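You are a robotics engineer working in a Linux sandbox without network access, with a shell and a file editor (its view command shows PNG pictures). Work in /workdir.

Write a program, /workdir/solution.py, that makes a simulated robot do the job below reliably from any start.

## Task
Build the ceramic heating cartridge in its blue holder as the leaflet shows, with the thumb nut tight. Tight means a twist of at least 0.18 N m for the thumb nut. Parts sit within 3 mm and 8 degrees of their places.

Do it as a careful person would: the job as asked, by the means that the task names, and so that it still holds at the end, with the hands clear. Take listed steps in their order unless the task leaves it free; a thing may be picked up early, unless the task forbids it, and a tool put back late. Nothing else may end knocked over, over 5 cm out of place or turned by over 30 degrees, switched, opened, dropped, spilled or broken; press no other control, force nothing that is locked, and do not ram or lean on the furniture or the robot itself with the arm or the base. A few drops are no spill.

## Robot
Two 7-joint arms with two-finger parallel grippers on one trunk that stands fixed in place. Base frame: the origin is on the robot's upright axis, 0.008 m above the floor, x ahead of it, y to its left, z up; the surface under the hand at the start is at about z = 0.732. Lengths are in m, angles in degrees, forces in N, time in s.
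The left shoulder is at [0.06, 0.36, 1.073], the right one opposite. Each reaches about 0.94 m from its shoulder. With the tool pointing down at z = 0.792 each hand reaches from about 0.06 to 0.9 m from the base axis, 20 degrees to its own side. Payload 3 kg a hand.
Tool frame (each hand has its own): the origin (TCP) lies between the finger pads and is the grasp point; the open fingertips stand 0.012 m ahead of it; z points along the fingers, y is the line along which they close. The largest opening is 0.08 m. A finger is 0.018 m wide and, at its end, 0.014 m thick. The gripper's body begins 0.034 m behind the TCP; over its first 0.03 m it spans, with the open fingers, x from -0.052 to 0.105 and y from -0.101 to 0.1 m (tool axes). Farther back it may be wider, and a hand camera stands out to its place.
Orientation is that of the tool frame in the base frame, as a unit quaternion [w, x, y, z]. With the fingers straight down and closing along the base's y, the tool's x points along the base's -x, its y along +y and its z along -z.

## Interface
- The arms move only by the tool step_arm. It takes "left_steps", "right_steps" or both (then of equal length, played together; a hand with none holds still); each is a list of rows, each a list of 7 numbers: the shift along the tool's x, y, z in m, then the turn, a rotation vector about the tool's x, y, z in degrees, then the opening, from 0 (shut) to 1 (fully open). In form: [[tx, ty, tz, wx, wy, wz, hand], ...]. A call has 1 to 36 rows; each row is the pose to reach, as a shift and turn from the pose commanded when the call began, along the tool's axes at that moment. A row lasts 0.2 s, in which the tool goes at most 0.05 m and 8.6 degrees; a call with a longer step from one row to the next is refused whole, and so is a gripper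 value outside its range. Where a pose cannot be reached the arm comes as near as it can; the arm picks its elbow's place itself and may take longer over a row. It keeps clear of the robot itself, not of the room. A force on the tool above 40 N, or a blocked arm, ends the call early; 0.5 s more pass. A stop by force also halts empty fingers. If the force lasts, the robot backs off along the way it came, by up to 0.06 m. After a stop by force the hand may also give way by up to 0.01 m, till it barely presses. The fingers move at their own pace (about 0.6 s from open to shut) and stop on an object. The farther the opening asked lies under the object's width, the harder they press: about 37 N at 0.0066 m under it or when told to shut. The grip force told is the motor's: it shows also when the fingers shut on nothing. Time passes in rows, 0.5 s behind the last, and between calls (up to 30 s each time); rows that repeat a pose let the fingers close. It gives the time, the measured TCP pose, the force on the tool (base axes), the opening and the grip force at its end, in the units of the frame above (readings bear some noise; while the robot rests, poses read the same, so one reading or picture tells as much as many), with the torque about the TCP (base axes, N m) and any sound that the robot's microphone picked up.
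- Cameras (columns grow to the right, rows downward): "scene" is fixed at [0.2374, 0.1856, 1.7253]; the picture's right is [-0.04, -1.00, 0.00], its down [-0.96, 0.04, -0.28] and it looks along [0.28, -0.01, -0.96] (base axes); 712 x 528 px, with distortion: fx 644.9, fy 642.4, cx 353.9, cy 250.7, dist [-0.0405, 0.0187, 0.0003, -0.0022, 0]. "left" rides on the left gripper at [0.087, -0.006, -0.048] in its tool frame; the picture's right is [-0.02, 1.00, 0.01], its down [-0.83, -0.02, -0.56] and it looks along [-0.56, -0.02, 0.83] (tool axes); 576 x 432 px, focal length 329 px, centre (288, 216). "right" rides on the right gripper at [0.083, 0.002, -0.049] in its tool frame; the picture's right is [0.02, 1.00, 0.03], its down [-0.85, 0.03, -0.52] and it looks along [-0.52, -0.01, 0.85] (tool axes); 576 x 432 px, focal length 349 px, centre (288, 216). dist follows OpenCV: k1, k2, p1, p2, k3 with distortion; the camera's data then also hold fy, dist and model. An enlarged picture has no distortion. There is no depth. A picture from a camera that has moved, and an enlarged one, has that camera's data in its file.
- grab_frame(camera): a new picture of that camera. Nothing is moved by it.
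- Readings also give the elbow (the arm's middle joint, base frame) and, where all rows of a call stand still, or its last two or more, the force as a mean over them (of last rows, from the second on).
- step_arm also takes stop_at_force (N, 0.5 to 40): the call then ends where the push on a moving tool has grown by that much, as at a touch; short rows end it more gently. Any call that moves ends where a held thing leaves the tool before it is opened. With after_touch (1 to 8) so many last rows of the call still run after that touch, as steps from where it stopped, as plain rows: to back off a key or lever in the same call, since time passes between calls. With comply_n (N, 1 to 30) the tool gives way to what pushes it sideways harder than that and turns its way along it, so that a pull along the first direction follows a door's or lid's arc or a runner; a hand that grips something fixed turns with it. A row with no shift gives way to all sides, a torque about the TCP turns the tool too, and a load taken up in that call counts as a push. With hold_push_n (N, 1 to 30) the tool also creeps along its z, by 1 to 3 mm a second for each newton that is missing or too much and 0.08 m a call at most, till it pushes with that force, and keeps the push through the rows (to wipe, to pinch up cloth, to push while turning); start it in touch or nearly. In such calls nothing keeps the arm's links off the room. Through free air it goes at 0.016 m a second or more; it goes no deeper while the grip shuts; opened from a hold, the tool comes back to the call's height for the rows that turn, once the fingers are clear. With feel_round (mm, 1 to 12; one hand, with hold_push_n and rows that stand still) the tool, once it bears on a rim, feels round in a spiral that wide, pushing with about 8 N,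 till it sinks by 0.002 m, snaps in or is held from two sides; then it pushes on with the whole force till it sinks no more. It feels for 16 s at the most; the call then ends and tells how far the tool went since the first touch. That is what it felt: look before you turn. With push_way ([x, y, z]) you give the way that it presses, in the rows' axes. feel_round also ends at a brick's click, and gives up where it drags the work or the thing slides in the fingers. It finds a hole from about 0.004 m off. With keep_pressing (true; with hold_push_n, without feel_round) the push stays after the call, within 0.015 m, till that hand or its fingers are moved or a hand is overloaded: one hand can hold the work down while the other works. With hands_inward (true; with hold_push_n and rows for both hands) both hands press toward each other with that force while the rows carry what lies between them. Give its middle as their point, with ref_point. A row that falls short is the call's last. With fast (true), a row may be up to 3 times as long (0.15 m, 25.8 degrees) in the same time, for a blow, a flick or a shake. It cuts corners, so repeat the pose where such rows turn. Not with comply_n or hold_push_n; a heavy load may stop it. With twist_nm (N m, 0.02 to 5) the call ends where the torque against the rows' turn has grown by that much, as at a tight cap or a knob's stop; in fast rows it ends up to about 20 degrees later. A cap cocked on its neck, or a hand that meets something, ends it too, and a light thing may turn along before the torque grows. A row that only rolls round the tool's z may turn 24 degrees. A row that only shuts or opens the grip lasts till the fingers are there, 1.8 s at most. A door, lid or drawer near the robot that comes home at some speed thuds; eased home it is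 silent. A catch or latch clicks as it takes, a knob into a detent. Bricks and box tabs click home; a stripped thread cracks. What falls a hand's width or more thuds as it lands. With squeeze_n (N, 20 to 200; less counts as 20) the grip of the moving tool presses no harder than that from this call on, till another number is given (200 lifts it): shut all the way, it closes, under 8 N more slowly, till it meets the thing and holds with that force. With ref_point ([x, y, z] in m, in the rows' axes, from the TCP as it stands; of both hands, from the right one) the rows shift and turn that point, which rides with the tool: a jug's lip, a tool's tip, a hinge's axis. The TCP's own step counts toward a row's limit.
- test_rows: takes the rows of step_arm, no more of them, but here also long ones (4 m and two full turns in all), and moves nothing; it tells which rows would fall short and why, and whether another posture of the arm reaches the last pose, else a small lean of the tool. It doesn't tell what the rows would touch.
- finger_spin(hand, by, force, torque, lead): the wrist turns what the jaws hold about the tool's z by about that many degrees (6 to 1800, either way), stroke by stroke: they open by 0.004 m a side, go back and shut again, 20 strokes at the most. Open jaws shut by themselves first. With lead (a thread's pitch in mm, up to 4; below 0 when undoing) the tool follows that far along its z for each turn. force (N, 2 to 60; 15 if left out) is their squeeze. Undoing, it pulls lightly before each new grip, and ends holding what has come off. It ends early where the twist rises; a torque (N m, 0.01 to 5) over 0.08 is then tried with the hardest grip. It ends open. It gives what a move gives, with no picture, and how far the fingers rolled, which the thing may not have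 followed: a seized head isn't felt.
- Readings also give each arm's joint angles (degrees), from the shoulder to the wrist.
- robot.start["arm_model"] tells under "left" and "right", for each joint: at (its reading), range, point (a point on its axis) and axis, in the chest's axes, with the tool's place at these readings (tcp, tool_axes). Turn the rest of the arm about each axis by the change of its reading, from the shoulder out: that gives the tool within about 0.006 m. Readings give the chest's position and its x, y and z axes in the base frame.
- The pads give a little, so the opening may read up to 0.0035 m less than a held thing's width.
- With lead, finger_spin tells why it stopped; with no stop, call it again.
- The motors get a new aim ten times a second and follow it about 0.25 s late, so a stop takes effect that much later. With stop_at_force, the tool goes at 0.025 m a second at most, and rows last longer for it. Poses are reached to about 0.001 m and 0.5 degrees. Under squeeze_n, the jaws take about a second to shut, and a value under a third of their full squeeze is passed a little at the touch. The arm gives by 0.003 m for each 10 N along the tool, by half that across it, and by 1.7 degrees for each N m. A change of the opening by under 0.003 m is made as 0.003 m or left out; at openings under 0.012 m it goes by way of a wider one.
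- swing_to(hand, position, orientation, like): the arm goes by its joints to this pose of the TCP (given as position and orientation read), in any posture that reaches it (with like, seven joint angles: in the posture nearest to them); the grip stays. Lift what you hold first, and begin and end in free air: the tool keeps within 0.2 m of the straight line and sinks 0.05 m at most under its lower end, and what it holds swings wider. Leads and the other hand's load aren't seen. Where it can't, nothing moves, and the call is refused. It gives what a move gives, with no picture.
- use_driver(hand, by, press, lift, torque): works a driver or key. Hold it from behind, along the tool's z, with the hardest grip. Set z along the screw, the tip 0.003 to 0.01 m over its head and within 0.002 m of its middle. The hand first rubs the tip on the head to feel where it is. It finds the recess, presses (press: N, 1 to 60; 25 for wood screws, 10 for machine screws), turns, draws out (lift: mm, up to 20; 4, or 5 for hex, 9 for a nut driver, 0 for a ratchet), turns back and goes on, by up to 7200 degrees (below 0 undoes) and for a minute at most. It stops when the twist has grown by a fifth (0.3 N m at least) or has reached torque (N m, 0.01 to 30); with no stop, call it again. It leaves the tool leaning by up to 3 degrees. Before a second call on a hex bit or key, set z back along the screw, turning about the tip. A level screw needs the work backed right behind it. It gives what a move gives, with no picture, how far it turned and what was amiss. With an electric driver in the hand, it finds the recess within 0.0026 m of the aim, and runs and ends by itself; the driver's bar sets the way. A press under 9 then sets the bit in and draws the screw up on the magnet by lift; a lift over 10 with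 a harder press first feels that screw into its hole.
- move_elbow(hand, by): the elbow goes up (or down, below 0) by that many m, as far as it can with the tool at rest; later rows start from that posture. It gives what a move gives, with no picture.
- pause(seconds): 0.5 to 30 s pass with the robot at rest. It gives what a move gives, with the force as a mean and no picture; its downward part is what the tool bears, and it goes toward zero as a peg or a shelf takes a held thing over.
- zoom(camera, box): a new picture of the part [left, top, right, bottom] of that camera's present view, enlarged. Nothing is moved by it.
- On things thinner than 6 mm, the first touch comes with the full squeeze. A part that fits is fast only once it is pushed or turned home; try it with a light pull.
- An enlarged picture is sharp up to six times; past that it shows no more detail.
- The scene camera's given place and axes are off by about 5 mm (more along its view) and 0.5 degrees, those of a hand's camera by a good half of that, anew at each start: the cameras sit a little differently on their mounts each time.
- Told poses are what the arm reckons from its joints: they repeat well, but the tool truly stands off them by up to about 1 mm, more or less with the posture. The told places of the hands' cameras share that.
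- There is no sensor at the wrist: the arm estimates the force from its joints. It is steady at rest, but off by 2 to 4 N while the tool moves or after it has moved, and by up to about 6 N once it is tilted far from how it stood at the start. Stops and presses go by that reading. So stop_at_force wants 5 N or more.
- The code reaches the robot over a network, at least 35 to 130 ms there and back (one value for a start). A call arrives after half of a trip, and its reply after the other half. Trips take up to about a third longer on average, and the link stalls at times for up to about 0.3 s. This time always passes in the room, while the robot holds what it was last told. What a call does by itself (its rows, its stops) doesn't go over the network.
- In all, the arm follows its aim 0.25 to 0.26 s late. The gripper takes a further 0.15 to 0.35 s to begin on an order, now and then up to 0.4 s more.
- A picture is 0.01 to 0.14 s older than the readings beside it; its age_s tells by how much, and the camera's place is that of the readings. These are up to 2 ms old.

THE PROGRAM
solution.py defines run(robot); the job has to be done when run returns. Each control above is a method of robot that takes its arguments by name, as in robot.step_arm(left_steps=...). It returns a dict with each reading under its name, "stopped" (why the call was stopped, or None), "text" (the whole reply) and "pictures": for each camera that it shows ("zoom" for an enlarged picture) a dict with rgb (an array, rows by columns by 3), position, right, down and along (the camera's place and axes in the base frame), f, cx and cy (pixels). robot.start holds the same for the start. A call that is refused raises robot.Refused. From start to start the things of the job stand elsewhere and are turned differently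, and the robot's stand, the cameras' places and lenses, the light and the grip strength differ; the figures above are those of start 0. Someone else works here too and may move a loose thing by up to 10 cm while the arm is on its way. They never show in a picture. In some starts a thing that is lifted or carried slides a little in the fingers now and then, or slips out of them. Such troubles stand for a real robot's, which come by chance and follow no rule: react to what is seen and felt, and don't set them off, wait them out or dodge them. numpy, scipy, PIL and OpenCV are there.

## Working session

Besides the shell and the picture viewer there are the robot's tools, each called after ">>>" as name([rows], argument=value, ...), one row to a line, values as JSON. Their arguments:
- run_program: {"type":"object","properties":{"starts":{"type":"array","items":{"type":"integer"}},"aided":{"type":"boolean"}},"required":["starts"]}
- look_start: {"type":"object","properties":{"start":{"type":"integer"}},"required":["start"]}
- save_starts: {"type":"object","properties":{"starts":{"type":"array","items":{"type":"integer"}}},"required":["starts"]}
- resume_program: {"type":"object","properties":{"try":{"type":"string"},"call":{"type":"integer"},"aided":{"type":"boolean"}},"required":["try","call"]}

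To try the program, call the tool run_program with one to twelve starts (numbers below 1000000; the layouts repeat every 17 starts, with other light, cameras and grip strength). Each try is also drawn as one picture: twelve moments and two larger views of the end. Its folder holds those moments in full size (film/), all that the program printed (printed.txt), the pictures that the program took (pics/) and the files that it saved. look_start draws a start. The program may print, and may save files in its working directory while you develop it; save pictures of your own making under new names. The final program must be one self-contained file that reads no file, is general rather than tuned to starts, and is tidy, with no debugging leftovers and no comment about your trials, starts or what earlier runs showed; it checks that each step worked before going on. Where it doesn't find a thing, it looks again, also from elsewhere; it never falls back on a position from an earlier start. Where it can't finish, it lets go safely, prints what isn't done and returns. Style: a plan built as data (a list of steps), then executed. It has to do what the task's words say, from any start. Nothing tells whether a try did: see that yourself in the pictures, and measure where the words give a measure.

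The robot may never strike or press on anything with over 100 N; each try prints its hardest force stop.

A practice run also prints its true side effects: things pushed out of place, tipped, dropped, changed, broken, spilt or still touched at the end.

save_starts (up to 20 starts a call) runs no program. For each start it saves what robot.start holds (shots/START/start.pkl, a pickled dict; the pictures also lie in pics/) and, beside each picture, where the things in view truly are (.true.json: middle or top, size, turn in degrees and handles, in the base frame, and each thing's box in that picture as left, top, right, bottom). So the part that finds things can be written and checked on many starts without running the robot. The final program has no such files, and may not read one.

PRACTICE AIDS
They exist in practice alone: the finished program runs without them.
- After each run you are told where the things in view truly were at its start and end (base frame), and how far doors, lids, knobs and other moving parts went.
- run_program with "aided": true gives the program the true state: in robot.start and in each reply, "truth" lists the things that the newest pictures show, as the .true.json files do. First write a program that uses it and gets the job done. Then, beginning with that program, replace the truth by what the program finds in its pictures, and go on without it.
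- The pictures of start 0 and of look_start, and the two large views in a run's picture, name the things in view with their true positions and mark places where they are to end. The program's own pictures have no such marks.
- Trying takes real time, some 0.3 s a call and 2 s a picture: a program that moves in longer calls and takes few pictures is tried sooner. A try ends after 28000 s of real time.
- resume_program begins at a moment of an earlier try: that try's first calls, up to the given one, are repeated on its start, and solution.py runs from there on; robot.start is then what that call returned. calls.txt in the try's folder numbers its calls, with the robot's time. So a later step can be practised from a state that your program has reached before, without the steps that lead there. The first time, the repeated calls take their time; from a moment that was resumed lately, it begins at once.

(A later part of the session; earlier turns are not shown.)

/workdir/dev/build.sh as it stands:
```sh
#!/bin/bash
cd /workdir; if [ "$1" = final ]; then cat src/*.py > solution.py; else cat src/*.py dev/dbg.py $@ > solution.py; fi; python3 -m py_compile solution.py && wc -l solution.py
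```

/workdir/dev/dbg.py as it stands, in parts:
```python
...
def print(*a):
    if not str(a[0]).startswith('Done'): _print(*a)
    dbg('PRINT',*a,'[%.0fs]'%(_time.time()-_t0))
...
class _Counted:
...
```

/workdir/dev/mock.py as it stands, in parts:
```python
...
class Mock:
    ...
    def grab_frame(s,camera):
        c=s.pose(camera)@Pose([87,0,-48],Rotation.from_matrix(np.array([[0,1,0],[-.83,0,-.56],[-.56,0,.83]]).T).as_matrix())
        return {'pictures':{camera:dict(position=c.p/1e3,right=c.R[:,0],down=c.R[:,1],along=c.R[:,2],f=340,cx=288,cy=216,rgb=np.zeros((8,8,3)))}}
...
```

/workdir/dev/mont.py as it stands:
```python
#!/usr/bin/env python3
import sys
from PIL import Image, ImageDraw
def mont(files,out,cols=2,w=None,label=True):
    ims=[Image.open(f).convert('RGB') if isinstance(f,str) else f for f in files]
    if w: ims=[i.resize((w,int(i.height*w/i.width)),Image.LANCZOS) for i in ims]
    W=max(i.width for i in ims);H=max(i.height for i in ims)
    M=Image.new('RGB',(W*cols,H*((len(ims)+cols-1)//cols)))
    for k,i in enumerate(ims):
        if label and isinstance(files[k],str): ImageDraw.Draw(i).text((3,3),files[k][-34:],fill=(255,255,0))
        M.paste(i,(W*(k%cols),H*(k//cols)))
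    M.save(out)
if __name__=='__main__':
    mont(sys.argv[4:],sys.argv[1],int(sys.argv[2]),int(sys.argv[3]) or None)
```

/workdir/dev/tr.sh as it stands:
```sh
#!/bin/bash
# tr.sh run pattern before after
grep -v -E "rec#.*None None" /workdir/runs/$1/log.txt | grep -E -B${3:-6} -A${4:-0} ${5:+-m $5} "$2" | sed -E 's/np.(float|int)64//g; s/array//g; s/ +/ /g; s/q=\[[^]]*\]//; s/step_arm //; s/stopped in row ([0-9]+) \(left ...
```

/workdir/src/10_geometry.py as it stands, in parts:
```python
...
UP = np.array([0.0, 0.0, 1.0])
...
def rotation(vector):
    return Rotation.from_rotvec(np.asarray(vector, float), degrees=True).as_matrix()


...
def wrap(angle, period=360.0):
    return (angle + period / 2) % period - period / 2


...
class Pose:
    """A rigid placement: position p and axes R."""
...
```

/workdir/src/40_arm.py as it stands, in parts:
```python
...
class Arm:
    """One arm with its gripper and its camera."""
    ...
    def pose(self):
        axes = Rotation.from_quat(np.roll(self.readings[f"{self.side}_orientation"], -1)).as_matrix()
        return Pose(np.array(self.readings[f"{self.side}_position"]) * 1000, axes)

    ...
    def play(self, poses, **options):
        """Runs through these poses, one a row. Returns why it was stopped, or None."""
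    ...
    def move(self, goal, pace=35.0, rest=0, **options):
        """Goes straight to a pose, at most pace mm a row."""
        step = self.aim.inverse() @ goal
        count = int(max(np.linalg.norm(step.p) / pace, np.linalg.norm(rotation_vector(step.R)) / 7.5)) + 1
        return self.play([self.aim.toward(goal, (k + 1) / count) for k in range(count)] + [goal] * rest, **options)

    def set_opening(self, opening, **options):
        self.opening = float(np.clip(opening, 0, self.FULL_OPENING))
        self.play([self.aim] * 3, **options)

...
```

>>> resume_program(try="019_start0", call=368, aided=true)

```text
start 0: the program ran to its end; ended at 720 s after 101 calls; force stops 0; side effects: cart nut is still touched; picture: runs/022_start0/film.png
truly, at the start (base frame, m): terminal head middle [0.581, 0.374, 0.832], turned 145.0 degrees; white spacer middle [0.455, 0.036, 0.743], turned -6.0 degrees; white spacer middle [0.549, -0.019, 0.743], turned -20.0 degrees; wound segment middle [0.642, 0.276, 0.743], turned -119.0 degrees; wound segment middle [0.456, 0.297, 0.743], turned -61.0 degrees; wound segment middle [0.594, 0.135, 0.743], turned -146.0 degrees; wound segment middle [0.675, 0.063, 0.743], turned 99.0 degrees; brown end piece middle [0.417, 0.139, 0.741], turned 7.0 degrees; thick washer middle [0.763, -0.013, 0.736], turned 139.0 degrees; thumb nut middle [0.679, 0.159, 0.741], turned 83.0 degrees
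truly, at the end (base frame, m): terminal head middle [0.539, 0.213, 0.841], turned 90.0 degrees; white spacer middle [0.538, 0.214, 0.801], turned -89.0 degrees; white spacer middle [0.538, 0.214, 0.779], turned -89.0 degrees; wound segment middle [0.539, 0.214, 0.867], turned -90.0 degrees; wound segment middle [0.539, 0.214, 0.845], turned -89.0 degrees; wound segment middle [0.538, 0.214, 0.889], turned -90.0 degrees; wound segment middle [0.538, 0.214, 0.823], turned 91.0 degrees; brown end piece middle [0.538, 0.214, 0.909], turned 90.0 degrees; thick washer middle [0.539, 0.214, 0.923], turned 138.0 degrees; thumb nut middle [0.539, 0.213, 0.936], turned 128.0 degrees; round cover middle [0.694, -0.411, 0.898], turned -88.0 degrees; cartridge leaflet middle [0.851, 0.294, 0.868], turned -84.0 degrees; small boiler middle [0.705, -0.41, 0.808], turned -88.0 degrees
36.6 246: 0.16 0.03 w24.7 | 336: 0.04 0.1 w25.3 | 308: 0.0 0.11 w24.5 | 280: 0.12 -0.11 w25.2 | 254: 0.14 0.01 w25.3 | 226: -0.03 0.1 w25.2 | 200: 0.02 0.11 w24.5 | 173: 0.04 0.18 w24.8 | 146: 0.19 0.18 w25.3 | 130: 0.12 0.16 w24.5 | 103: -0.05 0.35 w25.0 | 95: 0.16 0.28 w24.5 | 68: 0.04 0.37 w25.2 | 60: 0.16 0.57 w24.5 | 60: -0.02 0.34 w24.5 | 59: 0.09 0.39 w24.5 | 59: 0.06 0.35 w24.5 | 56: 0.03 0.08 w24.5 | 46: -0.02 0.18 w25.3 | 38: -0.01 0.46 w25.3
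```

```bash
cd /workdir && cat > dev/t4.py <<'E'

def run(robot):
    S=dict(robot.start); R=_Counted(robot); L=Arm(R,'left',S)
    def tr():
        r=robot.grab_frame(camera='left'); y=[int(t['yaw']) for t in r['truth'] if t['name'][:3] in('thu','ter')]; return (y[1]-y[0])%360
    P=L.pose
    def stroke(a,b):
        L.set_opening(34); L.move(P@Pose(R=rotation(UP*a))); L.set_opening(0); L.move(P@Pose(R=rotation(UP*b)))
    def slow(thr,op):
        L.set_opening(34); L.move(P@Pose(R=rotation(UP*-20))); L.set_opening(op); y=L.pose.yaw
        st=L.play([P@Pose(R=rotation(UP*a)) for a in range(-17,43,3)],twist_nm=thr); return round(wrap(y-L.pose.yaw))
    print('air',[(t,slow(t,34)) for t in (.05,.05,.1,.1,.15,.15,.2,.2)])
    for k in range(2): stroke(30,-60)
    for t in (.05,.1,.15,.2,.25,.3,.35,.4,.45,.5,.6,.7,.8): print(t,[(slow(t,0),tr()) for _ in range(3)],''.join(l for l in S['text'].split('\n') if 'heard' in l))
E
dev/build.sh dev/t4.py
```

```text
1755 solution.py
```

>>> resume_program(try="019_start0", call=368, aided=true)

```text
start 0: the program ran to its end; ended at 981 s after 236 calls; force stops 0; side effects: cart nut is still touched; picture: runs/023_start0/film.png
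truly, at the start (base frame, m): terminal head middle [0.581, 0.374, 0.832], turned 145.0 degrees; white spacer middle [0.455, 0.036, 0.743], turned -6.0 degrees; white spacer middle [0.549, -0.019, 0.743], turned -20.0 degrees; wound segment middle [0.642, 0.276, 0.743], turned -119.0 degrees; wound segment middle [0.456, 0.297, 0.743], turned -61.0 degrees; wound segment middle [0.594, 0.135, 0.743], turned -146.0 degrees; wound segment middle [0.675, 0.063, 0.743], turned 99.0 degrees; brown end piece middle [0.417, 0.139, 0.741], turned 7.0 degrees; thick washer middle [0.763, -0.013, 0.736], turned 139.0 degrees; thumb nut middle [0.679, 0.159, 0.741], turned 83.0 degrees
truly, at the end (base frame, m): terminal head middle [0.539, 0.214, 0.841], turned 90.0 degrees; white spacer middle [0.538, 0.214, 0.801], turned -89.0 degrees; white spacer middle [0.538, 0.214, 0.779], turned -89.0 degrees; wound segment middle [0.539, 0.214, 0.867], turned -90.0 degrees; wound segment middle [0.539, 0.214, 0.845], turned -90.0 degrees; wound segment middle [0.538, 0.214, 0.889], turned -90.0 degrees; wound segment middle [0.538, 0.214, 0.823], turned 91.0 degrees; brown end piece middle [0.538, 0.214, 0.909], turned 90.0 degrees; thick washer middle [0.539, 0.214, 0.922], turned 138.0 degrees; thumb nut middle [0.539, 0.214, 0.936], turned 130.0 degrees; round cover middle [0.694, -0.411, 0.898], turned -88.0 degrees; cartridge leaflet middle [0.851, 0.294, 0.868], turned -84.0 degrees; small boiler middle [0.705, -0.41, 0.808], turned -88.0 degrees
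air [(0.05, 60), (0.05, 60), (0.1, 9), (0.1, 60), (0.15, 60), (0.15, 60), (0.2, 60), (0.2, 60)]
0.05 [(60, 279), (3, 276), (1, 275)] 
0.1 [(19, 256), (21, 235), (9, 228)] 
0.15 [(54, 174), (4, 172), (4, 170)] 
0.2 [(11, 165), (2, 165), (40, 137)] 
0.25 [(5, 135), (5, 134), (13, 128)] 
0.3 [(17, 124), (21, 119), (5, 115)] 
0.35 [(35, 80), (4, 80), (4, 79)] 
0.4 [(4, 74), (3, 71), (4, 67)] 
0.45 [(10, 61), (11, 60), (60, 40)] 
0.5 [(4, 40), (33, 40), (60, 40)] 
0.6 [(60, 40), (60, 40), (60, 40)] 
0.7 [(60, 40), (60, 40), (60, 40)] 
0.8 [(60, 40), (34, 40), (60, 40)]
```

>>> resume_program(try="014_start16", call=461, aided=true)

```text
start 16: the program ran to its end; ended at 1120 s after 236 calls; force stops 0; side effects: cart nut is still touched; picture: runs/024_start16/film.png
truly, at the start (base frame, m): terminal head middle [0.775, 0.106, 0.834], turned 85.0 degrees; white spacer middle [0.636, 0.204, 0.746], turned -118.0 degrees; white spacer middle [0.402, 0.005, 0.746], turned 81.0 degrees; wound segment middle [0.6, -0.057, 0.746], turned 14.0 degrees; wound segment middle [0.523, 0.101, 0.746], turned 127.0 degrees; wound segment middle [0.799, -0.183, 0.746], turned -45.0 degrees; wound segment middle [0.457, 0.15, 0.746], turned -34.0 degrees; brown end piece middle [0.723, 0.026, 0.745], turned 140.0 degrees; thick washer middle [0.507, -0.144, 0.74], turned 65.0 degrees; thumb nut middle [0.582, 0.336, 0.745], turned 164.0 degrees; copper short element middle [0.771, -0.385, 0.803], turned -98.0 degrees
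truly, at the end (base frame, m): terminal head middle [0.615, 0.073, 0.842], turned 80.0 degrees; white spacer middle [0.615, 0.073, 0.782], turned -101.0 degrees; white spacer middle [0.615, 0.073, 0.803], turned 78.0 degrees; wound segment middle [0.615, 0.074, 0.846], turned 79.0 degrees; wound segment middle [0.615, 0.073, 0.825], turned 77.0 degrees; wound segment middle [0.616, 0.072, 0.889], turned 77.0 degrees; wound segment middle [0.616, 0.073, 0.868], turned -102.0 degrees; brown end piece middle [0.615, 0.073, 0.909], turned 77.0 degrees; thick washer middle [0.616, 0.073, 0.922], turned 67.0 degrees; thumb nut middle [0.615, 0.073, 0.934], turned 76.0 degrees; round cover middle [0.653, -0.57, 0.905], turned -98.0 degrees; cartridge leaflet middle [0.939, 0.034, 0.859], turned -98.0 degrees; small boiler middle [0.664, -0.571, 0.813], turned -98.0 degrees; copper short element middle [0.771, -0.385, 0.803], turned -98.0 degrees
air [(0.05, 60), (0.05, 60), (0.1, 60), (0.1, 7), (0.15, 60), (0.15, 60), (0.2, 60), (0.2, 60)]
0.05 [(4, 225), (2, 225), (0, 224)] 
0.1 [(23, 202), (60, 144), (5, 140)] 
0.15 [(59, 87), (30, 80), (1, 76)] 
0.2 [(1, 73), (2, 70), (5, 68)] 
0.25 [(24, 51), (41, 35), (6, 32)] 
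0.3 [(8, 30), (60, 12), (60, 12)] 
0.35 [(30, 9), (60, 8), (33, 6)] 
0.4 [(60, 5), (60, 5), (60, 4)] 
0.45 [(60, 4), (60, 2), (60, 2)] 
0.5 [(60, 1), (60, 0), (60, 0)] 
0.6 [(60, 359), (60, 359), (60, 358)] 
0.7 [(60, 358), (60, 357), (59, 357)] 
0.8 [(60, 357), (60, 356), (59, 356)]
```

```bash
cd /workdir && tail -8 runs/019_start105/log.txt | cut -c1-200; dev/tr.sh 019_start105 "would not go" 22 0; echo; grep -n -E "thick washer|LOOK_FOR" runs/019_start104/log.txt | cut -c1-200 | head -20;  grep -E "rec#.*\[(6[7-9].|70.)\. +1[2-6].\." runs/019_start104/log.txt | cut -c1-180
```

```text
#477 t=737.1 r step_arm n=1  p=[ 449.7 -450.2 1092.2] yaw 20.0 lean -0.0 w=80.0 F=[-2.3 -1.2  0.9] q=[  1 -28 -13 143  -6  65 -28]  
  fit#236 find_top_part thumb nut <[611.6  169.13 929.94] yaw 86.6 z [-0. -0.]> sup 0.98 moved [-0.37  0.26 -0.54]
PRINT Trouble with 'screw the thumb nut tight': the left arm has no free way to [612. 169. 966.] [888s]
#479 t=738.1 r step_arm n=1  p=[ 449.7 -450.2 1092.2] yaw 20.0 lean -0.0 w=80.0 F=[-2.1 -0.9  0.9] q=[  1 -28 -13 143  -6  65 -28]  
  fit#237 find_top_part thumb nut <[611.58 169.14 929.93] yaw 86.6 z [-0. -0.]> sup 0.98 moved [-0.39  0.27 -0.56]
PRINT Trouble with 'screw the thumb nut tight': the left arm has no free way to [612. 169. 966.] [889s]
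#481 t=739.0 r step_arm n=1  p=[ 449.7 -450.2 1092.2] yaw 20.0 lean -0.0 w=80.0 F=[-2.2 -0.9  0.8] q=[  1 -28 -13 143  -6  65 -28]  
PRINT Not done: screw the thumb nut tight; take the hands away [889s]
#368 t=455.9 l n=2 p=[607.4 168.2 968.6] yaw -164.9 lean -21.0 w=24.4 F=[-2.7 -1.3 -1.2]  
#369 t=456.7 l n=1 p=[608.6 168.1 963.5] yaw -164.9 lean -20.8 w=24.4 F=[-0.5 -1.2 -1.6]  
#370 t=457.6 l n=1 p=[608.7 168. 959.5] yaw -164.9 lean -20.8 w=24.4 F=[-1.6 0.3 -1.4]  
#371 t=459.1 l n=5 {'stop_at_force': 6} p=[609.1 168.1 958.4] yaw -164.9 lean -20.7 w=24.4 F=[-1.4 0.2 0.5]  STOP4: the force on the tool changed by as much as was asked;
#372 t=460.9 l n=6 p=[608.3 167.6 986.5] yaw -164.9 lean -20.7 w=24.4 F=[-1.7 0.1 -2.2]  
#373 t=461.7 l n=1 p=[608.3 167.6 986.3] yaw -164.8 lean -20.7 w=24.4 F=[-0.4 -0.9 -2.1]  
 fit#201 check_grip thick washer <[612.1 168.29 972.78] yaw 0.1 z [-0. -0.01]> sup 0.94 moved [0.96 0.03 0.17]
 fit#202 sight_rod rod's tip <[611.69 169.26 754.05] yaw 86.6 z [-0. -0.]> sup 1.00 moved [-0.25 -0. -0.1 ]
#376 t=463.0 l n=2 p=[607.4 168.4 969.6] yaw -164.8 lean -20.6 w=24.4 F=[-0.8 0. -2.2]  
#377 t=463.8 l n=1 p=[607.5 168.5 963.4] yaw -164.9 lean -20.7 w=24.4 F=[-2.1 0. -0.2]  
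#378 t=464.6 l n=1 p=[607.5 168.7 959.2] yaw -164.9 lean -20.7 w=24.4 F=[-2.6 -1.3 -1.4]  
#379 t=466.0 l n=4 {'stop_at_force': 6} p=[607.8 168.6 958.7] yaw -164.9 lean -21.2 w=24.4 F=[-0.8 0. -0.2]  STOP4: the force on the tool changed by as much as was asked;
#380 t=467.8 l n=6 p=[608.2 168.6 986. ] yaw -164.9 lean -21.2 w=24.4 F=[-1.4 0.5 -0.9]  
#381 t=468.7 l n=1 p=[608.1 168.5 986.3] yaw -164.8 lean -20.7 w=24.4 F=[-0.7 0.1 -0.9]  
 fit#203 check_grip thick washer <[611.97 169.76 973.03] yaw 0.1 z [-0.01 -0.01]> sup 0.95 moved [1.07 0.57 0.26]
 fit#204 sight_rod rod's tip <[611.7 169.33 754.1 ] yaw 86.6 z [-0. -0.]> sup 1.00 moved [0.02 0.07 -0.05]
#384 t=470.0 l n=2 p=[608. 169.1 969.2] yaw -164.9 lean -21.0 w=24.4 F=[-1.4 -1.1 -0.4]  
#385 t=470.8 l n=1 p=[608.1 167.9 963.3] yaw -164.9 lean -20.8 w=24.4 F=[-2. -0.5 -1.1]  
#386 t=471.6 l n=1 p=[608.3 168.1 958.9] yaw -164.8 lean -21.3 w=24.4 F=[-1.1 0.8 -1.1]  
#387 t=473.0 l n=4 {'stop_at_force': 6} p=[608.1 168.1 958.6] yaw -164.9 lean -21.1 w=24.4 F=[-2. -0.9 -0.7]  STOP4: the force on the tool changed by as much as was asked
#388 t=474.8 l n=6 p=[607.9 168.2 986.6] yaw -164.9 lean -21.0 w=24.4 F=[-1.1 0. -0.6]  
#389 t=475.6 l n=1 p=[607.8 167.9 986.2] yaw -164.9 lean -21.0 w=24.4 F=[-0.8 -0.6 -1.6]  
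PRINT Trouble with 'put a thick washer on the rod': the thick washer would not go down the rod [418s]

71:  rec#37 [693. 145. 731.] thick washer <[691.68 142.59 731.64] yaw -0.0 z [-0.  0.]> [0.24, 0.28, 0.8, 0.38, 0.23, 0.41, 0.8]
73:  rec#38 [692. 143. 731.] thick washer <[690.46 141.85 731.75] yaw 0.0 z [-0. -0.]> [0.13, 0.12, 0.74, 0.35, 0.24, 0.33, 0.74]
92:  LOOK_FOR [('thumb', 2, [683.0, 324.0]), ('wound', 2, [652.0, 436.0]), ('brown', 2, [691.0, 250.0]), ('thick', 2, [690.0, 142.0]), ('white', 2, [612.0, -199.0]), ('white', 2, [586.0, 15.0]), ('wou
202:  rec#114 [690. 142. 731.] thick washer <[689.56 143.11 731.62] yaw 0.0 z [-0.  0.]> [0.09, 0.12, 0.76, 0.53, 0.22, 0.53, 0.76]
208:  LOOK_FOR [('thumb', 2, [683.0, 324.0]), ('wound', 2, [652.0, 436.0]), ('brown', 2, [691.0, 250.0]), ('wound', 2, [493.0, -153.0]), ('wound', 3, [509.0, 124.0]), ('thick', 3, [690.0, 143.0]), ('w
338:  rec#163 [690. 143. 731.] thick washer <[691.02 143.45 731.02] yaw 0.0 z [-0.  0.]> [0.01, 0.19, 0.81, 0.23, 0.07, 0.38, 0.81]
376:  PLAN_TRANSFER ('left', ('thick washer', array([691.02, 143.45, 747.46,  30.  ,  45.  ]), np.int64(0))) (0.3s)
381:  LOOK_FOR [('thumb', 2, [683.0, 324.0]), ('thumb', 5, [689.0, 142.0])] (0.5s)
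382:  LOOK_FOR [('thumb', 2, [683.0, 324.0]), ('thumb', 5, [689.0, 142.0])] (0.4s)
383:PRINT Trouble with 'put a thick washer on the rod': no thick washer is in sight [354s]
386:  LOOK_FOR [('thumb', 1, [683.0, 324.0]), ('thumb', 1, [689.0, 142.0])] (0.3s)
387:PRINT Trouble with 'put a thick washer on the rod': no thick washer is in sight [358s]
389:  LOOK_FOR [('thumb', 1, [683.0, 324.0]), ('thumb', 1, [689.0, 142.0])] (0.3s)
390:PRINT Trouble with 'put a thick washer on the rod': no thick washer is in sight [359s]
392:  LOOK_FOR [('thumb', 1, [683.0, 324.0]), ('thumb', 1, [689.0, 142.0])] (0.3s)
393:PRINT Trouble with 'put a thick washer on the rod': no thick washer is in sight [360s]
395:PRINT Not done: put a thick washer on the rod; put a thumb nut on the rod; screw the thumb nut tight; take the hands away [360s]
  rec#37 [693. 145. 731.] thick washer <[691.68 142.59 731.64] yaw -0.0 z [-0.  0.]> [0.24, 0.28, 0.8, 0.38, 0.23, 0.41, 0.8]
  rec#38 [692. 143. 731.] thick washer <[690.46 141.85 731.75] yaw 0.0 z [-0. -0.]> [0.13, 0.12, 0.74, 0.35, 0.24, 0.33, 0.74]
  rec#114 [690. 142. 731.] thick washer <[689.56 143.11 731.62] yaw 0.0 z [-0.  0.]> [0.09, 0.12, 0.76, 0.53, 0.22, 0.53, 0.76]
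  rec#163 [690. 143. 731.] thick washer <[691.02 143.45 731.02] yaw 0.0 z [-0.  0.]> [0.01, 0.19, 0.81, 0.23, 0.07, 0.38, 0.81]
  rec#174 [691. 143. 731.] thumb nut <[689.42 141.87 730.62] yaw 0.0 z [-0. -0.]> [0.13, 0.13, 0.72, 0.78, 0.17, 0.78, 0.72]
```

```bash
cd /workdir && sed -n 376,385p runs/019_start104/log.txt | cut -c1-180; grep -v rec# runs/019_start105/log.txt | grep -A12 "Done: put a thumb" | cut -c1-190;  python3 dev/mont.py /tmp/m.png 3 576 runs/019_start104/fit174_0.jpg runs/019_start105/fit201_0.jpg runs/019_start105/fit202_0.jpg runs/019_start107/fit154_0.jpg runs/019_start7/fit256_0.jpg runs/019_start105/fit236_0.jpg
```

```text
  PLAN_TRANSFER ('left', ('thick washer', array([691.02, 143.45, 747.46,  30.  ,  45.  ]), np.int64(0))) (0.3s)
#315 t=423.0 l step_arm n=19  p=[691.  143.8 792.7] yaw 29.8 lean 44.9 w=42.8 F=[1.  0.4 0.3] q=[ 7 70  6 50 22 96 36]  
  rec#174 [691. 143. 731.] thumb nut <[689.42 141.87 730.62] yaw 0.0 z [-0. -0.]> [0.13, 0.13, 0.72, 0.78, 0.17, 0.78, 0.72]
  rec#175 [714. 150. 731.] thumb nut <[689.41 141.85 730.68] yaw 0.0 z [-0. -0.]> [0.12, 0.1, 0.71, 0.77, 0.05, 0.77, 0.71]
  fit#176 confirm thumb nut <[689.28 141.75 731.04] yaw 0.0 z [-0. -0.]> sup 0.97 moved [-0.14 -0.13 -0.07]
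  LOOK_FOR [('thumb', 2, [683.0, 324.0]), ('thumb', 5, [689.0, 142.0])] (0.5s)
  LOOK_FOR [('thumb', 2, [683.0, 324.0]), ('thumb', 5, [689.0, 142.0])] (0.4s)
PRINT Trouble with 'put a thick washer on the rod': no thick washer is in sight [354s]
#320 t=426.4 r step_arm n=1  p=[ 449.8 -450.4 1092.3] yaw 20.1 lean 0.1 w=79.9 F=[-0.6  0.   1.2] q=[ 13 -29 -23 142 -12  66 -22]  
#321 t=430.4 l step_arm n=17  p=[691.1 144.5 994.8] yaw 29.9 lean 44.9 w=42.8 F=[ 0.9  0.1 -0.7] q=[  6  54   8  49  24 111  44]  
PRINT Done: put a thumb nut on the rod [503s]
#452 t=548.0 l swing_to n=0  p=[611.1 169.9 992.7] yaw 75.0 lean 0.5 w=38.6 F=[ 0.  -0.2 -0.9] q=[ 30  11 -12 117   4  53  92]  
#453 t=549.1 l swing_to n=0  p=[611.1 169.5 992.2] yaw 74.9 lean 0.5 w=38.6 F=[-0.3 -0.9 -0.7] q=[ 20  11  -1 117   1  53  93]  
  fit#230 find_top_part thumb nut <[611.09 169.19 935.54] yaw 86.5 z [-0. -0.]> sup 0.94 moved [-1.03 -2.18  5.05]
#455 t=550.1 l step_arm n=1  p=[611.4 169.3 972.2] yaw 75.0 lean -0.0 w=38.6 F=[-1.4  0.1 -1.3] q=[ 20  13  -1 118   0  50  94]  
#456 t=551.7 l step_arm n=5 {'stop_at_force': 8} p=[610.8 169.3 951.9] yaw 75.0 lean -0.0 w=38.6 F=[ 0.  -0.4 -0.5] q=[ 20  14  -1 119   0  47  94]  
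#457 t=618.7 l finger_spin n=0 {'by': 1080, 'lead': 1.0, 'torque': 0.25} p=[611.3 169.2 947.8] yaw -105.8 lean 0.6 w=38.0 F=[-0.8  0.2 -0.8] q=[  0  15  19 119  -8  47 -81]  ['fingers rolled
#458 t=620.0 l step_arm n=3  p=[611.3 169.2 947.8] yaw -105.8 lean 0.6 w=38.0 F=[-0.9  0.1 -0.9] q=[  0  15  19 119  -8  47 -81]  
#459 t=621.4 l step_arm n=4  p=[611.  169.4 992.1] yaw -105.8 lean 0.6 w=38.0 F=[-0.5 -0.6 -1.5] q=[  0  12  20 117  -6  53 -83]  
#460 t=622.7 l swing_to n=0  p=[611.3 169.  992. ] yaw -105.8 lean 0.6 w=38.0 F=[-1.  0. -1.] q=[ 15  11   4 117  -2  52 -86]  
  fit#231 find_top_part thumb nut <[611.42 170.07 932.98] yaw 86.7 z [-0. -0.]> sup 0.95 moved [0.51 2.13 2.49]
#462 t=623.7 l step_arm n=1  p=[611.2 170.4 969.4] yaw -105.8 lean -0.1 w=38.0 F=[-1.7 -0.7 -0.4] q=[ 15  13   4 118  -1  50 -86]  
#463 t=625.3 l step_arm n=5 {'stop_at_force': 8} p=[611.  170.7 949.4] yaw -105.8 lean 0.1 w=38.0 F=[-0.1 -0.5  0.1] q=[ 15  14   4 119  -2  46 -86]  
```

View /tmp/m.png

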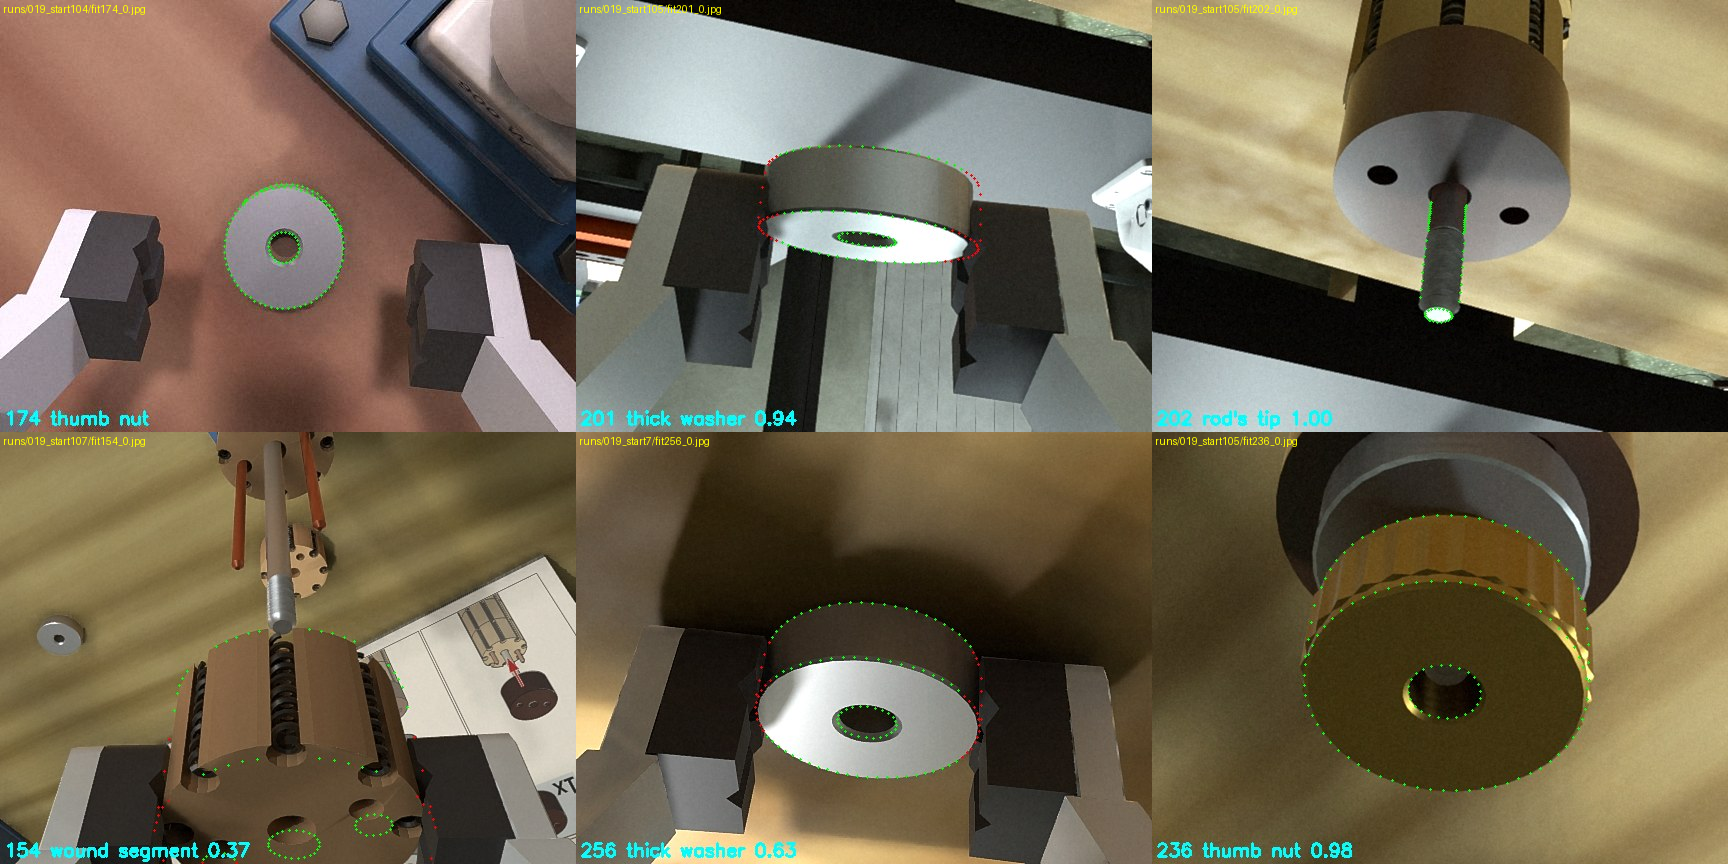

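```bash
cd /workdir && wc -l src/* && cat src/00_head.py src/10_geometry.py src/20_shapes.py
```

```text
   14 src/00_head.py
  114 src/10_geometry.py
  162 src/20_shapes.py
  182 src/30_vision.py
  123 src/32_finding.py
   74 src/35_body.py
  108 src/40_arm.py
  100 src/45_bench.py
  148 src/50_pilot.py
  123 src/55_survey.py
   93 src/60_grasp.py
  375 src/70_job.py
   52 src/80_plan.py
 1668 total
"""Builds the ceramic heating cartridge in its blue holder."""
import contextlib
import functools
import itertools
from collections import Counter
from dataclasses import dataclass, replace
from typing import Callable

import cv2
import numpy as np
from scipy.ndimage import binary_fill_holes
from scipy.optimize import least_squares
from scipy.spatial.distance import cdist
from scipy.spatial.transform import Rotation


# ---------------------------------------------------------------- geometry

UP = np.array([0.0, 0.0, 1.0])
BENCH_HEIGHT = 732.0  # roughly; it is measured at run time


def unit(vector):
    return vector / np.maximum(np.linalg.norm(vector, axis=-1, keepdims=True), 1e-9)


def rotation(vector):
    return Rotation.from_rotvec(np.asarray(vector, float), degrees=True).as_matrix()


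def rotation_vector(matrix):
    return Rotation.from_matrix(matrix).as_rotvec(degrees=True)


def wrap(angle, period=360.0):
    return (angle + period / 2) % period - period / 2


def bearing(vector):
    return np.degrees(np.arctan2(vector[..., 1], vector[..., 0]))


def heading(angle):
    return rotation(np.multiply.outer(angle, UP))[..., 0]


def apart(a, b):
    """Distance of two points as seen from above."""
    return np.linalg.norm(a[..., :2] - b[..., :2], axis=-1)


def box_corners(x, y, z):
    return np.array(list(itertools.product(x, y, z)), float)


def balls(centres, radius):
    return np.insert(np.asarray(centres, float), 3, radius, axis=1)


def passing_gap(start, end, obstacles):
    """How far a straight line between two points keeps from some balls."""
    way, offsets = end - start, obstacles[:, :3] - start
    nearest = np.outer(np.clip(offsets @ way / max(way @ way, 1e-9), 0, 1), way)
    return np.min(np.linalg.norm(offsets - nearest, axis=1) - obstacles[:, 3], initial=np.inf)


def tool_axes(yaw, lean=0.0):
    """Fingers down, turned by yaw; a positive lean raises the camera's side."""
    return rotation(np.multiply.outer(yaw, UP)) @ rotation(np.multiply.outer(180 + lean, [0, 1, 0]))


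class Pose:
    """A rigid placement: position p and axes R."""

    def __init__(self, p=(0, 0, 0), R=None):
        self.p = np.array(p, float)
        self.R = np.eye(3) if R is None else R

    def __matmul__(self, other):
        return Pose(self.place(other.p), self.R @ other.R)

    def inverse(self):
        return Pose(-self.p @ self.R, self.R.T)

    def place(self, points):
        return self.p + np.asarray(points, float) @ self.R.T

    def local(self, points):
        return (points - self.p) @ self.R

    def shifted(self, by):
        return Pose(self.p + by, self.R)

    def at_height(self, z):
        return self.shifted(UP * (z - self.p[2]))

    def turned(self, vector, about=None):
        turn, about = rotation(vector), self.p if about is None else about
        return Pose(about + turn @ (self.p - about), turn @ self.R)

    def toward(self, other, share):
        turn = rotation(share * rotation_vector(other.R @ self.R.T))
        return Pose(self.p + share * (other.p - self.p), turn @ self.R)

    @property
    def yaw(self):
        return wrap(bearing(self.R[:, 1]) - 90)

    @property
    def tilt(self):
        return float(np.degrees(np.arccos(np.clip(self.R[2, 2], -1, 1))))

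    @property
    def lean(self):
        """The lean of a tool, as tool_axes takes it."""
        return float(np.degrees(np.arctan2(self.R[2, 0], -self.R[2, 2])))

    @property
    def stance(self):
        """A tool's pose as x, y, z, yaw and lean."""
        return np.array([*self.p, self.yaw, self.lean])

    @staticmethod
    def of(stance):
        return Pose(stance[:3], tool_axes(*stance[3:]))


RISE = np.array([0.0, 0.0, 1.0, 0.0, 0.0])


# ---------------------------------------------------------------- shapes of the kit
# Sizes are the kit's proportions; their common scale is measured at run time. A shape's frame
# stands in the middle of its underside. Its outline, for an eye given in that frame, is an array
# of rows (point, direction) along the edges that this eye can see.

ROD_TOP, THREAD_FOOT, PIN_TOP, BLOCK_TOP = 200.0, 185.0, 171.5, 28.0
ROD_RADIUS, PIN_RADIUS, PIN_OFFSET, BLOCK_HALF = 2.8, 1.55, 11.5, 22.0
POCKET_FLOOR, POCKET_RIM, POCKET_HALF = 8.0, 20.0, 23.0
THREAD_PITCH, NUT_TRAVEL = 1.0, 6.0
PROOF_TORQUE, FINAL_TORQUE = 0.25, 0.42  # N m; 0.18 is asked for, and the arm's reading of it is rough
LEAFLET_SLOPE, LEAFLET_TOP = 1.45, 300.0
SQUARE = np.array([[1, 1, 0], [-1, 1, 0], [-1, -1, 0], [1, -1, 0]])


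def arc(centre, radius, angles):
    a = np.radians(angles)
    flat = np.zeros_like(a)
    return np.c_[centre + radius * np.c_[np.cos(a), np.sin(a), flat], -np.sin(a), np.cos(a), flat]


def circle(centre, radius, count):
    return arc(centre, radius, np.arange(count) * 360 / count)


def line(a, b, count):
    a, b = np.asarray(a, float), np.asarray(b, float)
    share = (np.arange(count)[:, None] + 0.5) / count
    return np.c_[a + share * (b - a), np.tile(unit(b - a), (count, 1))]


def polygon(corners, count):
    return np.vstack([line(a, b, count) for a, b in zip(corners, np.roll(corners, 1, axis=0))])


def flanks(x, radius, foot, top, eye, count):
    """The two side lines of an upright cylinder."""
    toward = eye - [x, 0, 0]
    half = np.degrees(np.arccos(radius / max(np.hypot(*toward[:2]), radius)))
    feet = arc([x, 0, foot], radius, bearing(toward) + np.array([-half, half]))[:, :3]
    return np.vstack([line(f, f + UP * (top - foot), count if half > 20 else 0) for f in feet])


def rounded_box(half_x, half_y, height, fillet, eye, spacing):
    """The silhouette of a box with rounded edges."""
    half = np.array([half_x, half_y, height / 2]) - fillet
    rows = []
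    for k, signs in itertools.product(range(3), itertools.product((-1, 1), repeat=2)):
        side, along = np.insert(signs, k, 0), np.eye(3)[k]
        middle = UP * height / 2 + side * half
        normal = unit(np.cross(along, eye - middle))
        normal *= np.sign(normal @ side)
        if np.all(normal * side >= 0):
            middle = middle + fillet * normal
            length = 2 * half[k] * np.linalg.norm(np.cross(along, unit(eye - middle)))
            rows.append(line(middle - half * along, middle + half * along, int(length / spacing)))
    return np.vstack(rows)


@dataclass(frozen=True)
class Disc:
    """A round part with a bore: a ceramic piece, the washer or the nut."""
    name: str
    radius: float
    height: float
    bore: float
    chamfer: float = 0.0
    collar: float = 0.0
    pin_holes: bool = False
    grooves: bool = False

    @property
    def face(self):
        return self.height

    def outline(self, eye):
        angles = np.arange(64) * 360 / 64
        if self.grooves:
            angles = angles[abs(wrap(angles, 45)) < 15]
        near = np.hypot(*eye[:2]) * np.cos(np.radians(angles - bearing(eye))) > self.radius * 1.2
        edge = self.chamfer * 0.3
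        top, foot = self.height - edge, self.collar + edge
        front, back = (top, foot) if eye[2] > self.height / 2 else (foot, top)
        rows = [arc([0, 0, front], self.radius - edge, angles),
                arc([0, 0, back], self.radius - edge, angles[near]),
                flanks(0, self.radius, foot, top, eye, 4),
                circle([0, 0, front], self.bore + edge, 24)]
        if self.pin_holes:
            rows += [circle([x, 0, front], 2.4, 16) for x in (-PIN_OFFSET, PIN_OFFSET)]
        return np.vstack(rows)

    def bulk(self):
        rims = [circle(UP * level, self.radius - 3.5, 14)[:, :3] for level in np.arange(self.height - 3, 0, -11)]
        return balls(np.vstack([*rims, UP * (self.height - 3)]), 5)


@dataclass(frozen=True)
class Head:
    """The terminal head, or the stretch of it between two heights."""
    name: str
    foot: float
    height: float
    face: float
    radius: float

    def outline(self, eye):
        rows = [rounded_box(BLOCK_HALF, BLOCK_HALF, BLOCK_TOP, 3, eye, 2)] if not self.foot else []
        foot = max(self.foot, BLOCK_TOP)
        near, far = (bearing(eye) + side + np.linspace(-70, 70, 9) for side in (0, 180))
        for x in (-PIN_OFFSET, PIN_OFFSET):
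            if foot < PIN_TOP - 4:
                rows.append(flanks(x, PIN_RADIUS, foot, min(self.height, PIN_TOP - 2), eye, 10))
            if foot < PIN_TOP < self.height:
                rows += [circle([x, 0, PIN_TOP], 0.6, 6), arc([x, 0, PIN_TOP - 2], PIN_RADIUS, near[::2])]
            if not self.foot:
                rows.append(arc([x, 0, BLOCK_TOP], PIN_RADIUS, near[::2]))
        if foot < THREAD_FOOT:
            rows.append(flanks(0, ROD_RADIUS, foot, min(self.height, THREAD_FOOT), eye, 14))
        if self.height == ROD_TOP:
            rows += [flanks(0, 2.95, THREAD_FOOT + 1, ROD_TOP - 2, eye, 8), circle(UP * ROD_TOP, 2.0, 20),
                     arc(UP * ROD_TOP, 2.0, far)]
        return np.vstack(rows)

    @staticmethod
    def bulk():
        block = box_corners((-16, 0, 16), (-16, 0, 16), (BLOCK_TOP - 7,))
        rods = [line([x, 0, BLOCK_TOP], [x, 0, top + 4], 16)[:, :3]
                for x, top in ((0, ROD_TOP), (-PIN_OFFSET, PIN_TOP), (PIN_OFFSET, PIN_TOP))]
        return balls(np.vstack([block, *rods]), 9)


@dataclass(frozen=True)
class Holder:
    """The bolted plate with its square pocket; x runs along its long side."""
    name: str = "blue holder"
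    radius: float = 64.0
    height: float = POCKET_RIM
    face: float = POCKET_FLOOR

    @staticmethod
    def outline(eye):
        bolts = [polygon(arc(corner * [40, 30, 0] + UP * 11.8, 5.9, np.arange(30, 360, 60))[:, :3], 2)
                 for corner in SQUARE]
        return np.vstack([rounded_box(50, 40, POCKET_FLOOR, 1.5, eye, 3),
                          polygon(SQUARE * POCKET_HALF + UP * (POCKET_RIM - 0.6), 10), *bolts])

    @staticmethod
    def bulk():
        return balls(np.vstack([polygon(SQUARE * [45, 35, 0] + UP * 7, 9), polygon(SQUARE * 25 + UP * 16, 6)])[:, :3], 6)


HOLDER = Holder()
HEAD = Head("terminal head", 0, ROD_TOP, face=BLOCK_TOP, radius=31)
HEAD_BLOCK = Head("terminal head's block", 0, BLOCK_TOP + 20, face=BLOCK_TOP, radius=36)
ROD_TIP = Head("rod's tip", 150, ROD_TOP, face=ROD_TOP, radius=20)
SPACER = Disc("white spacer", 19, 22, 3.5, pin_holes=True)
SEGMENT = Disc("wound segment", 19, 22, 3.5, pin_holes=True, grooves=True)
END_PIECE = Disc("brown end piece", 19, 18, 3.5, pin_holes=True)
WASHER = Disc("thick washer", 14, 8, 3.4, chamfer=0.8)
NUT = Disc("thumb nut", 13, 18, 3.1, chamfer=0.6, collar=8)
CERAMICS = (SPACER, SEGMENT, END_PIECE)
```

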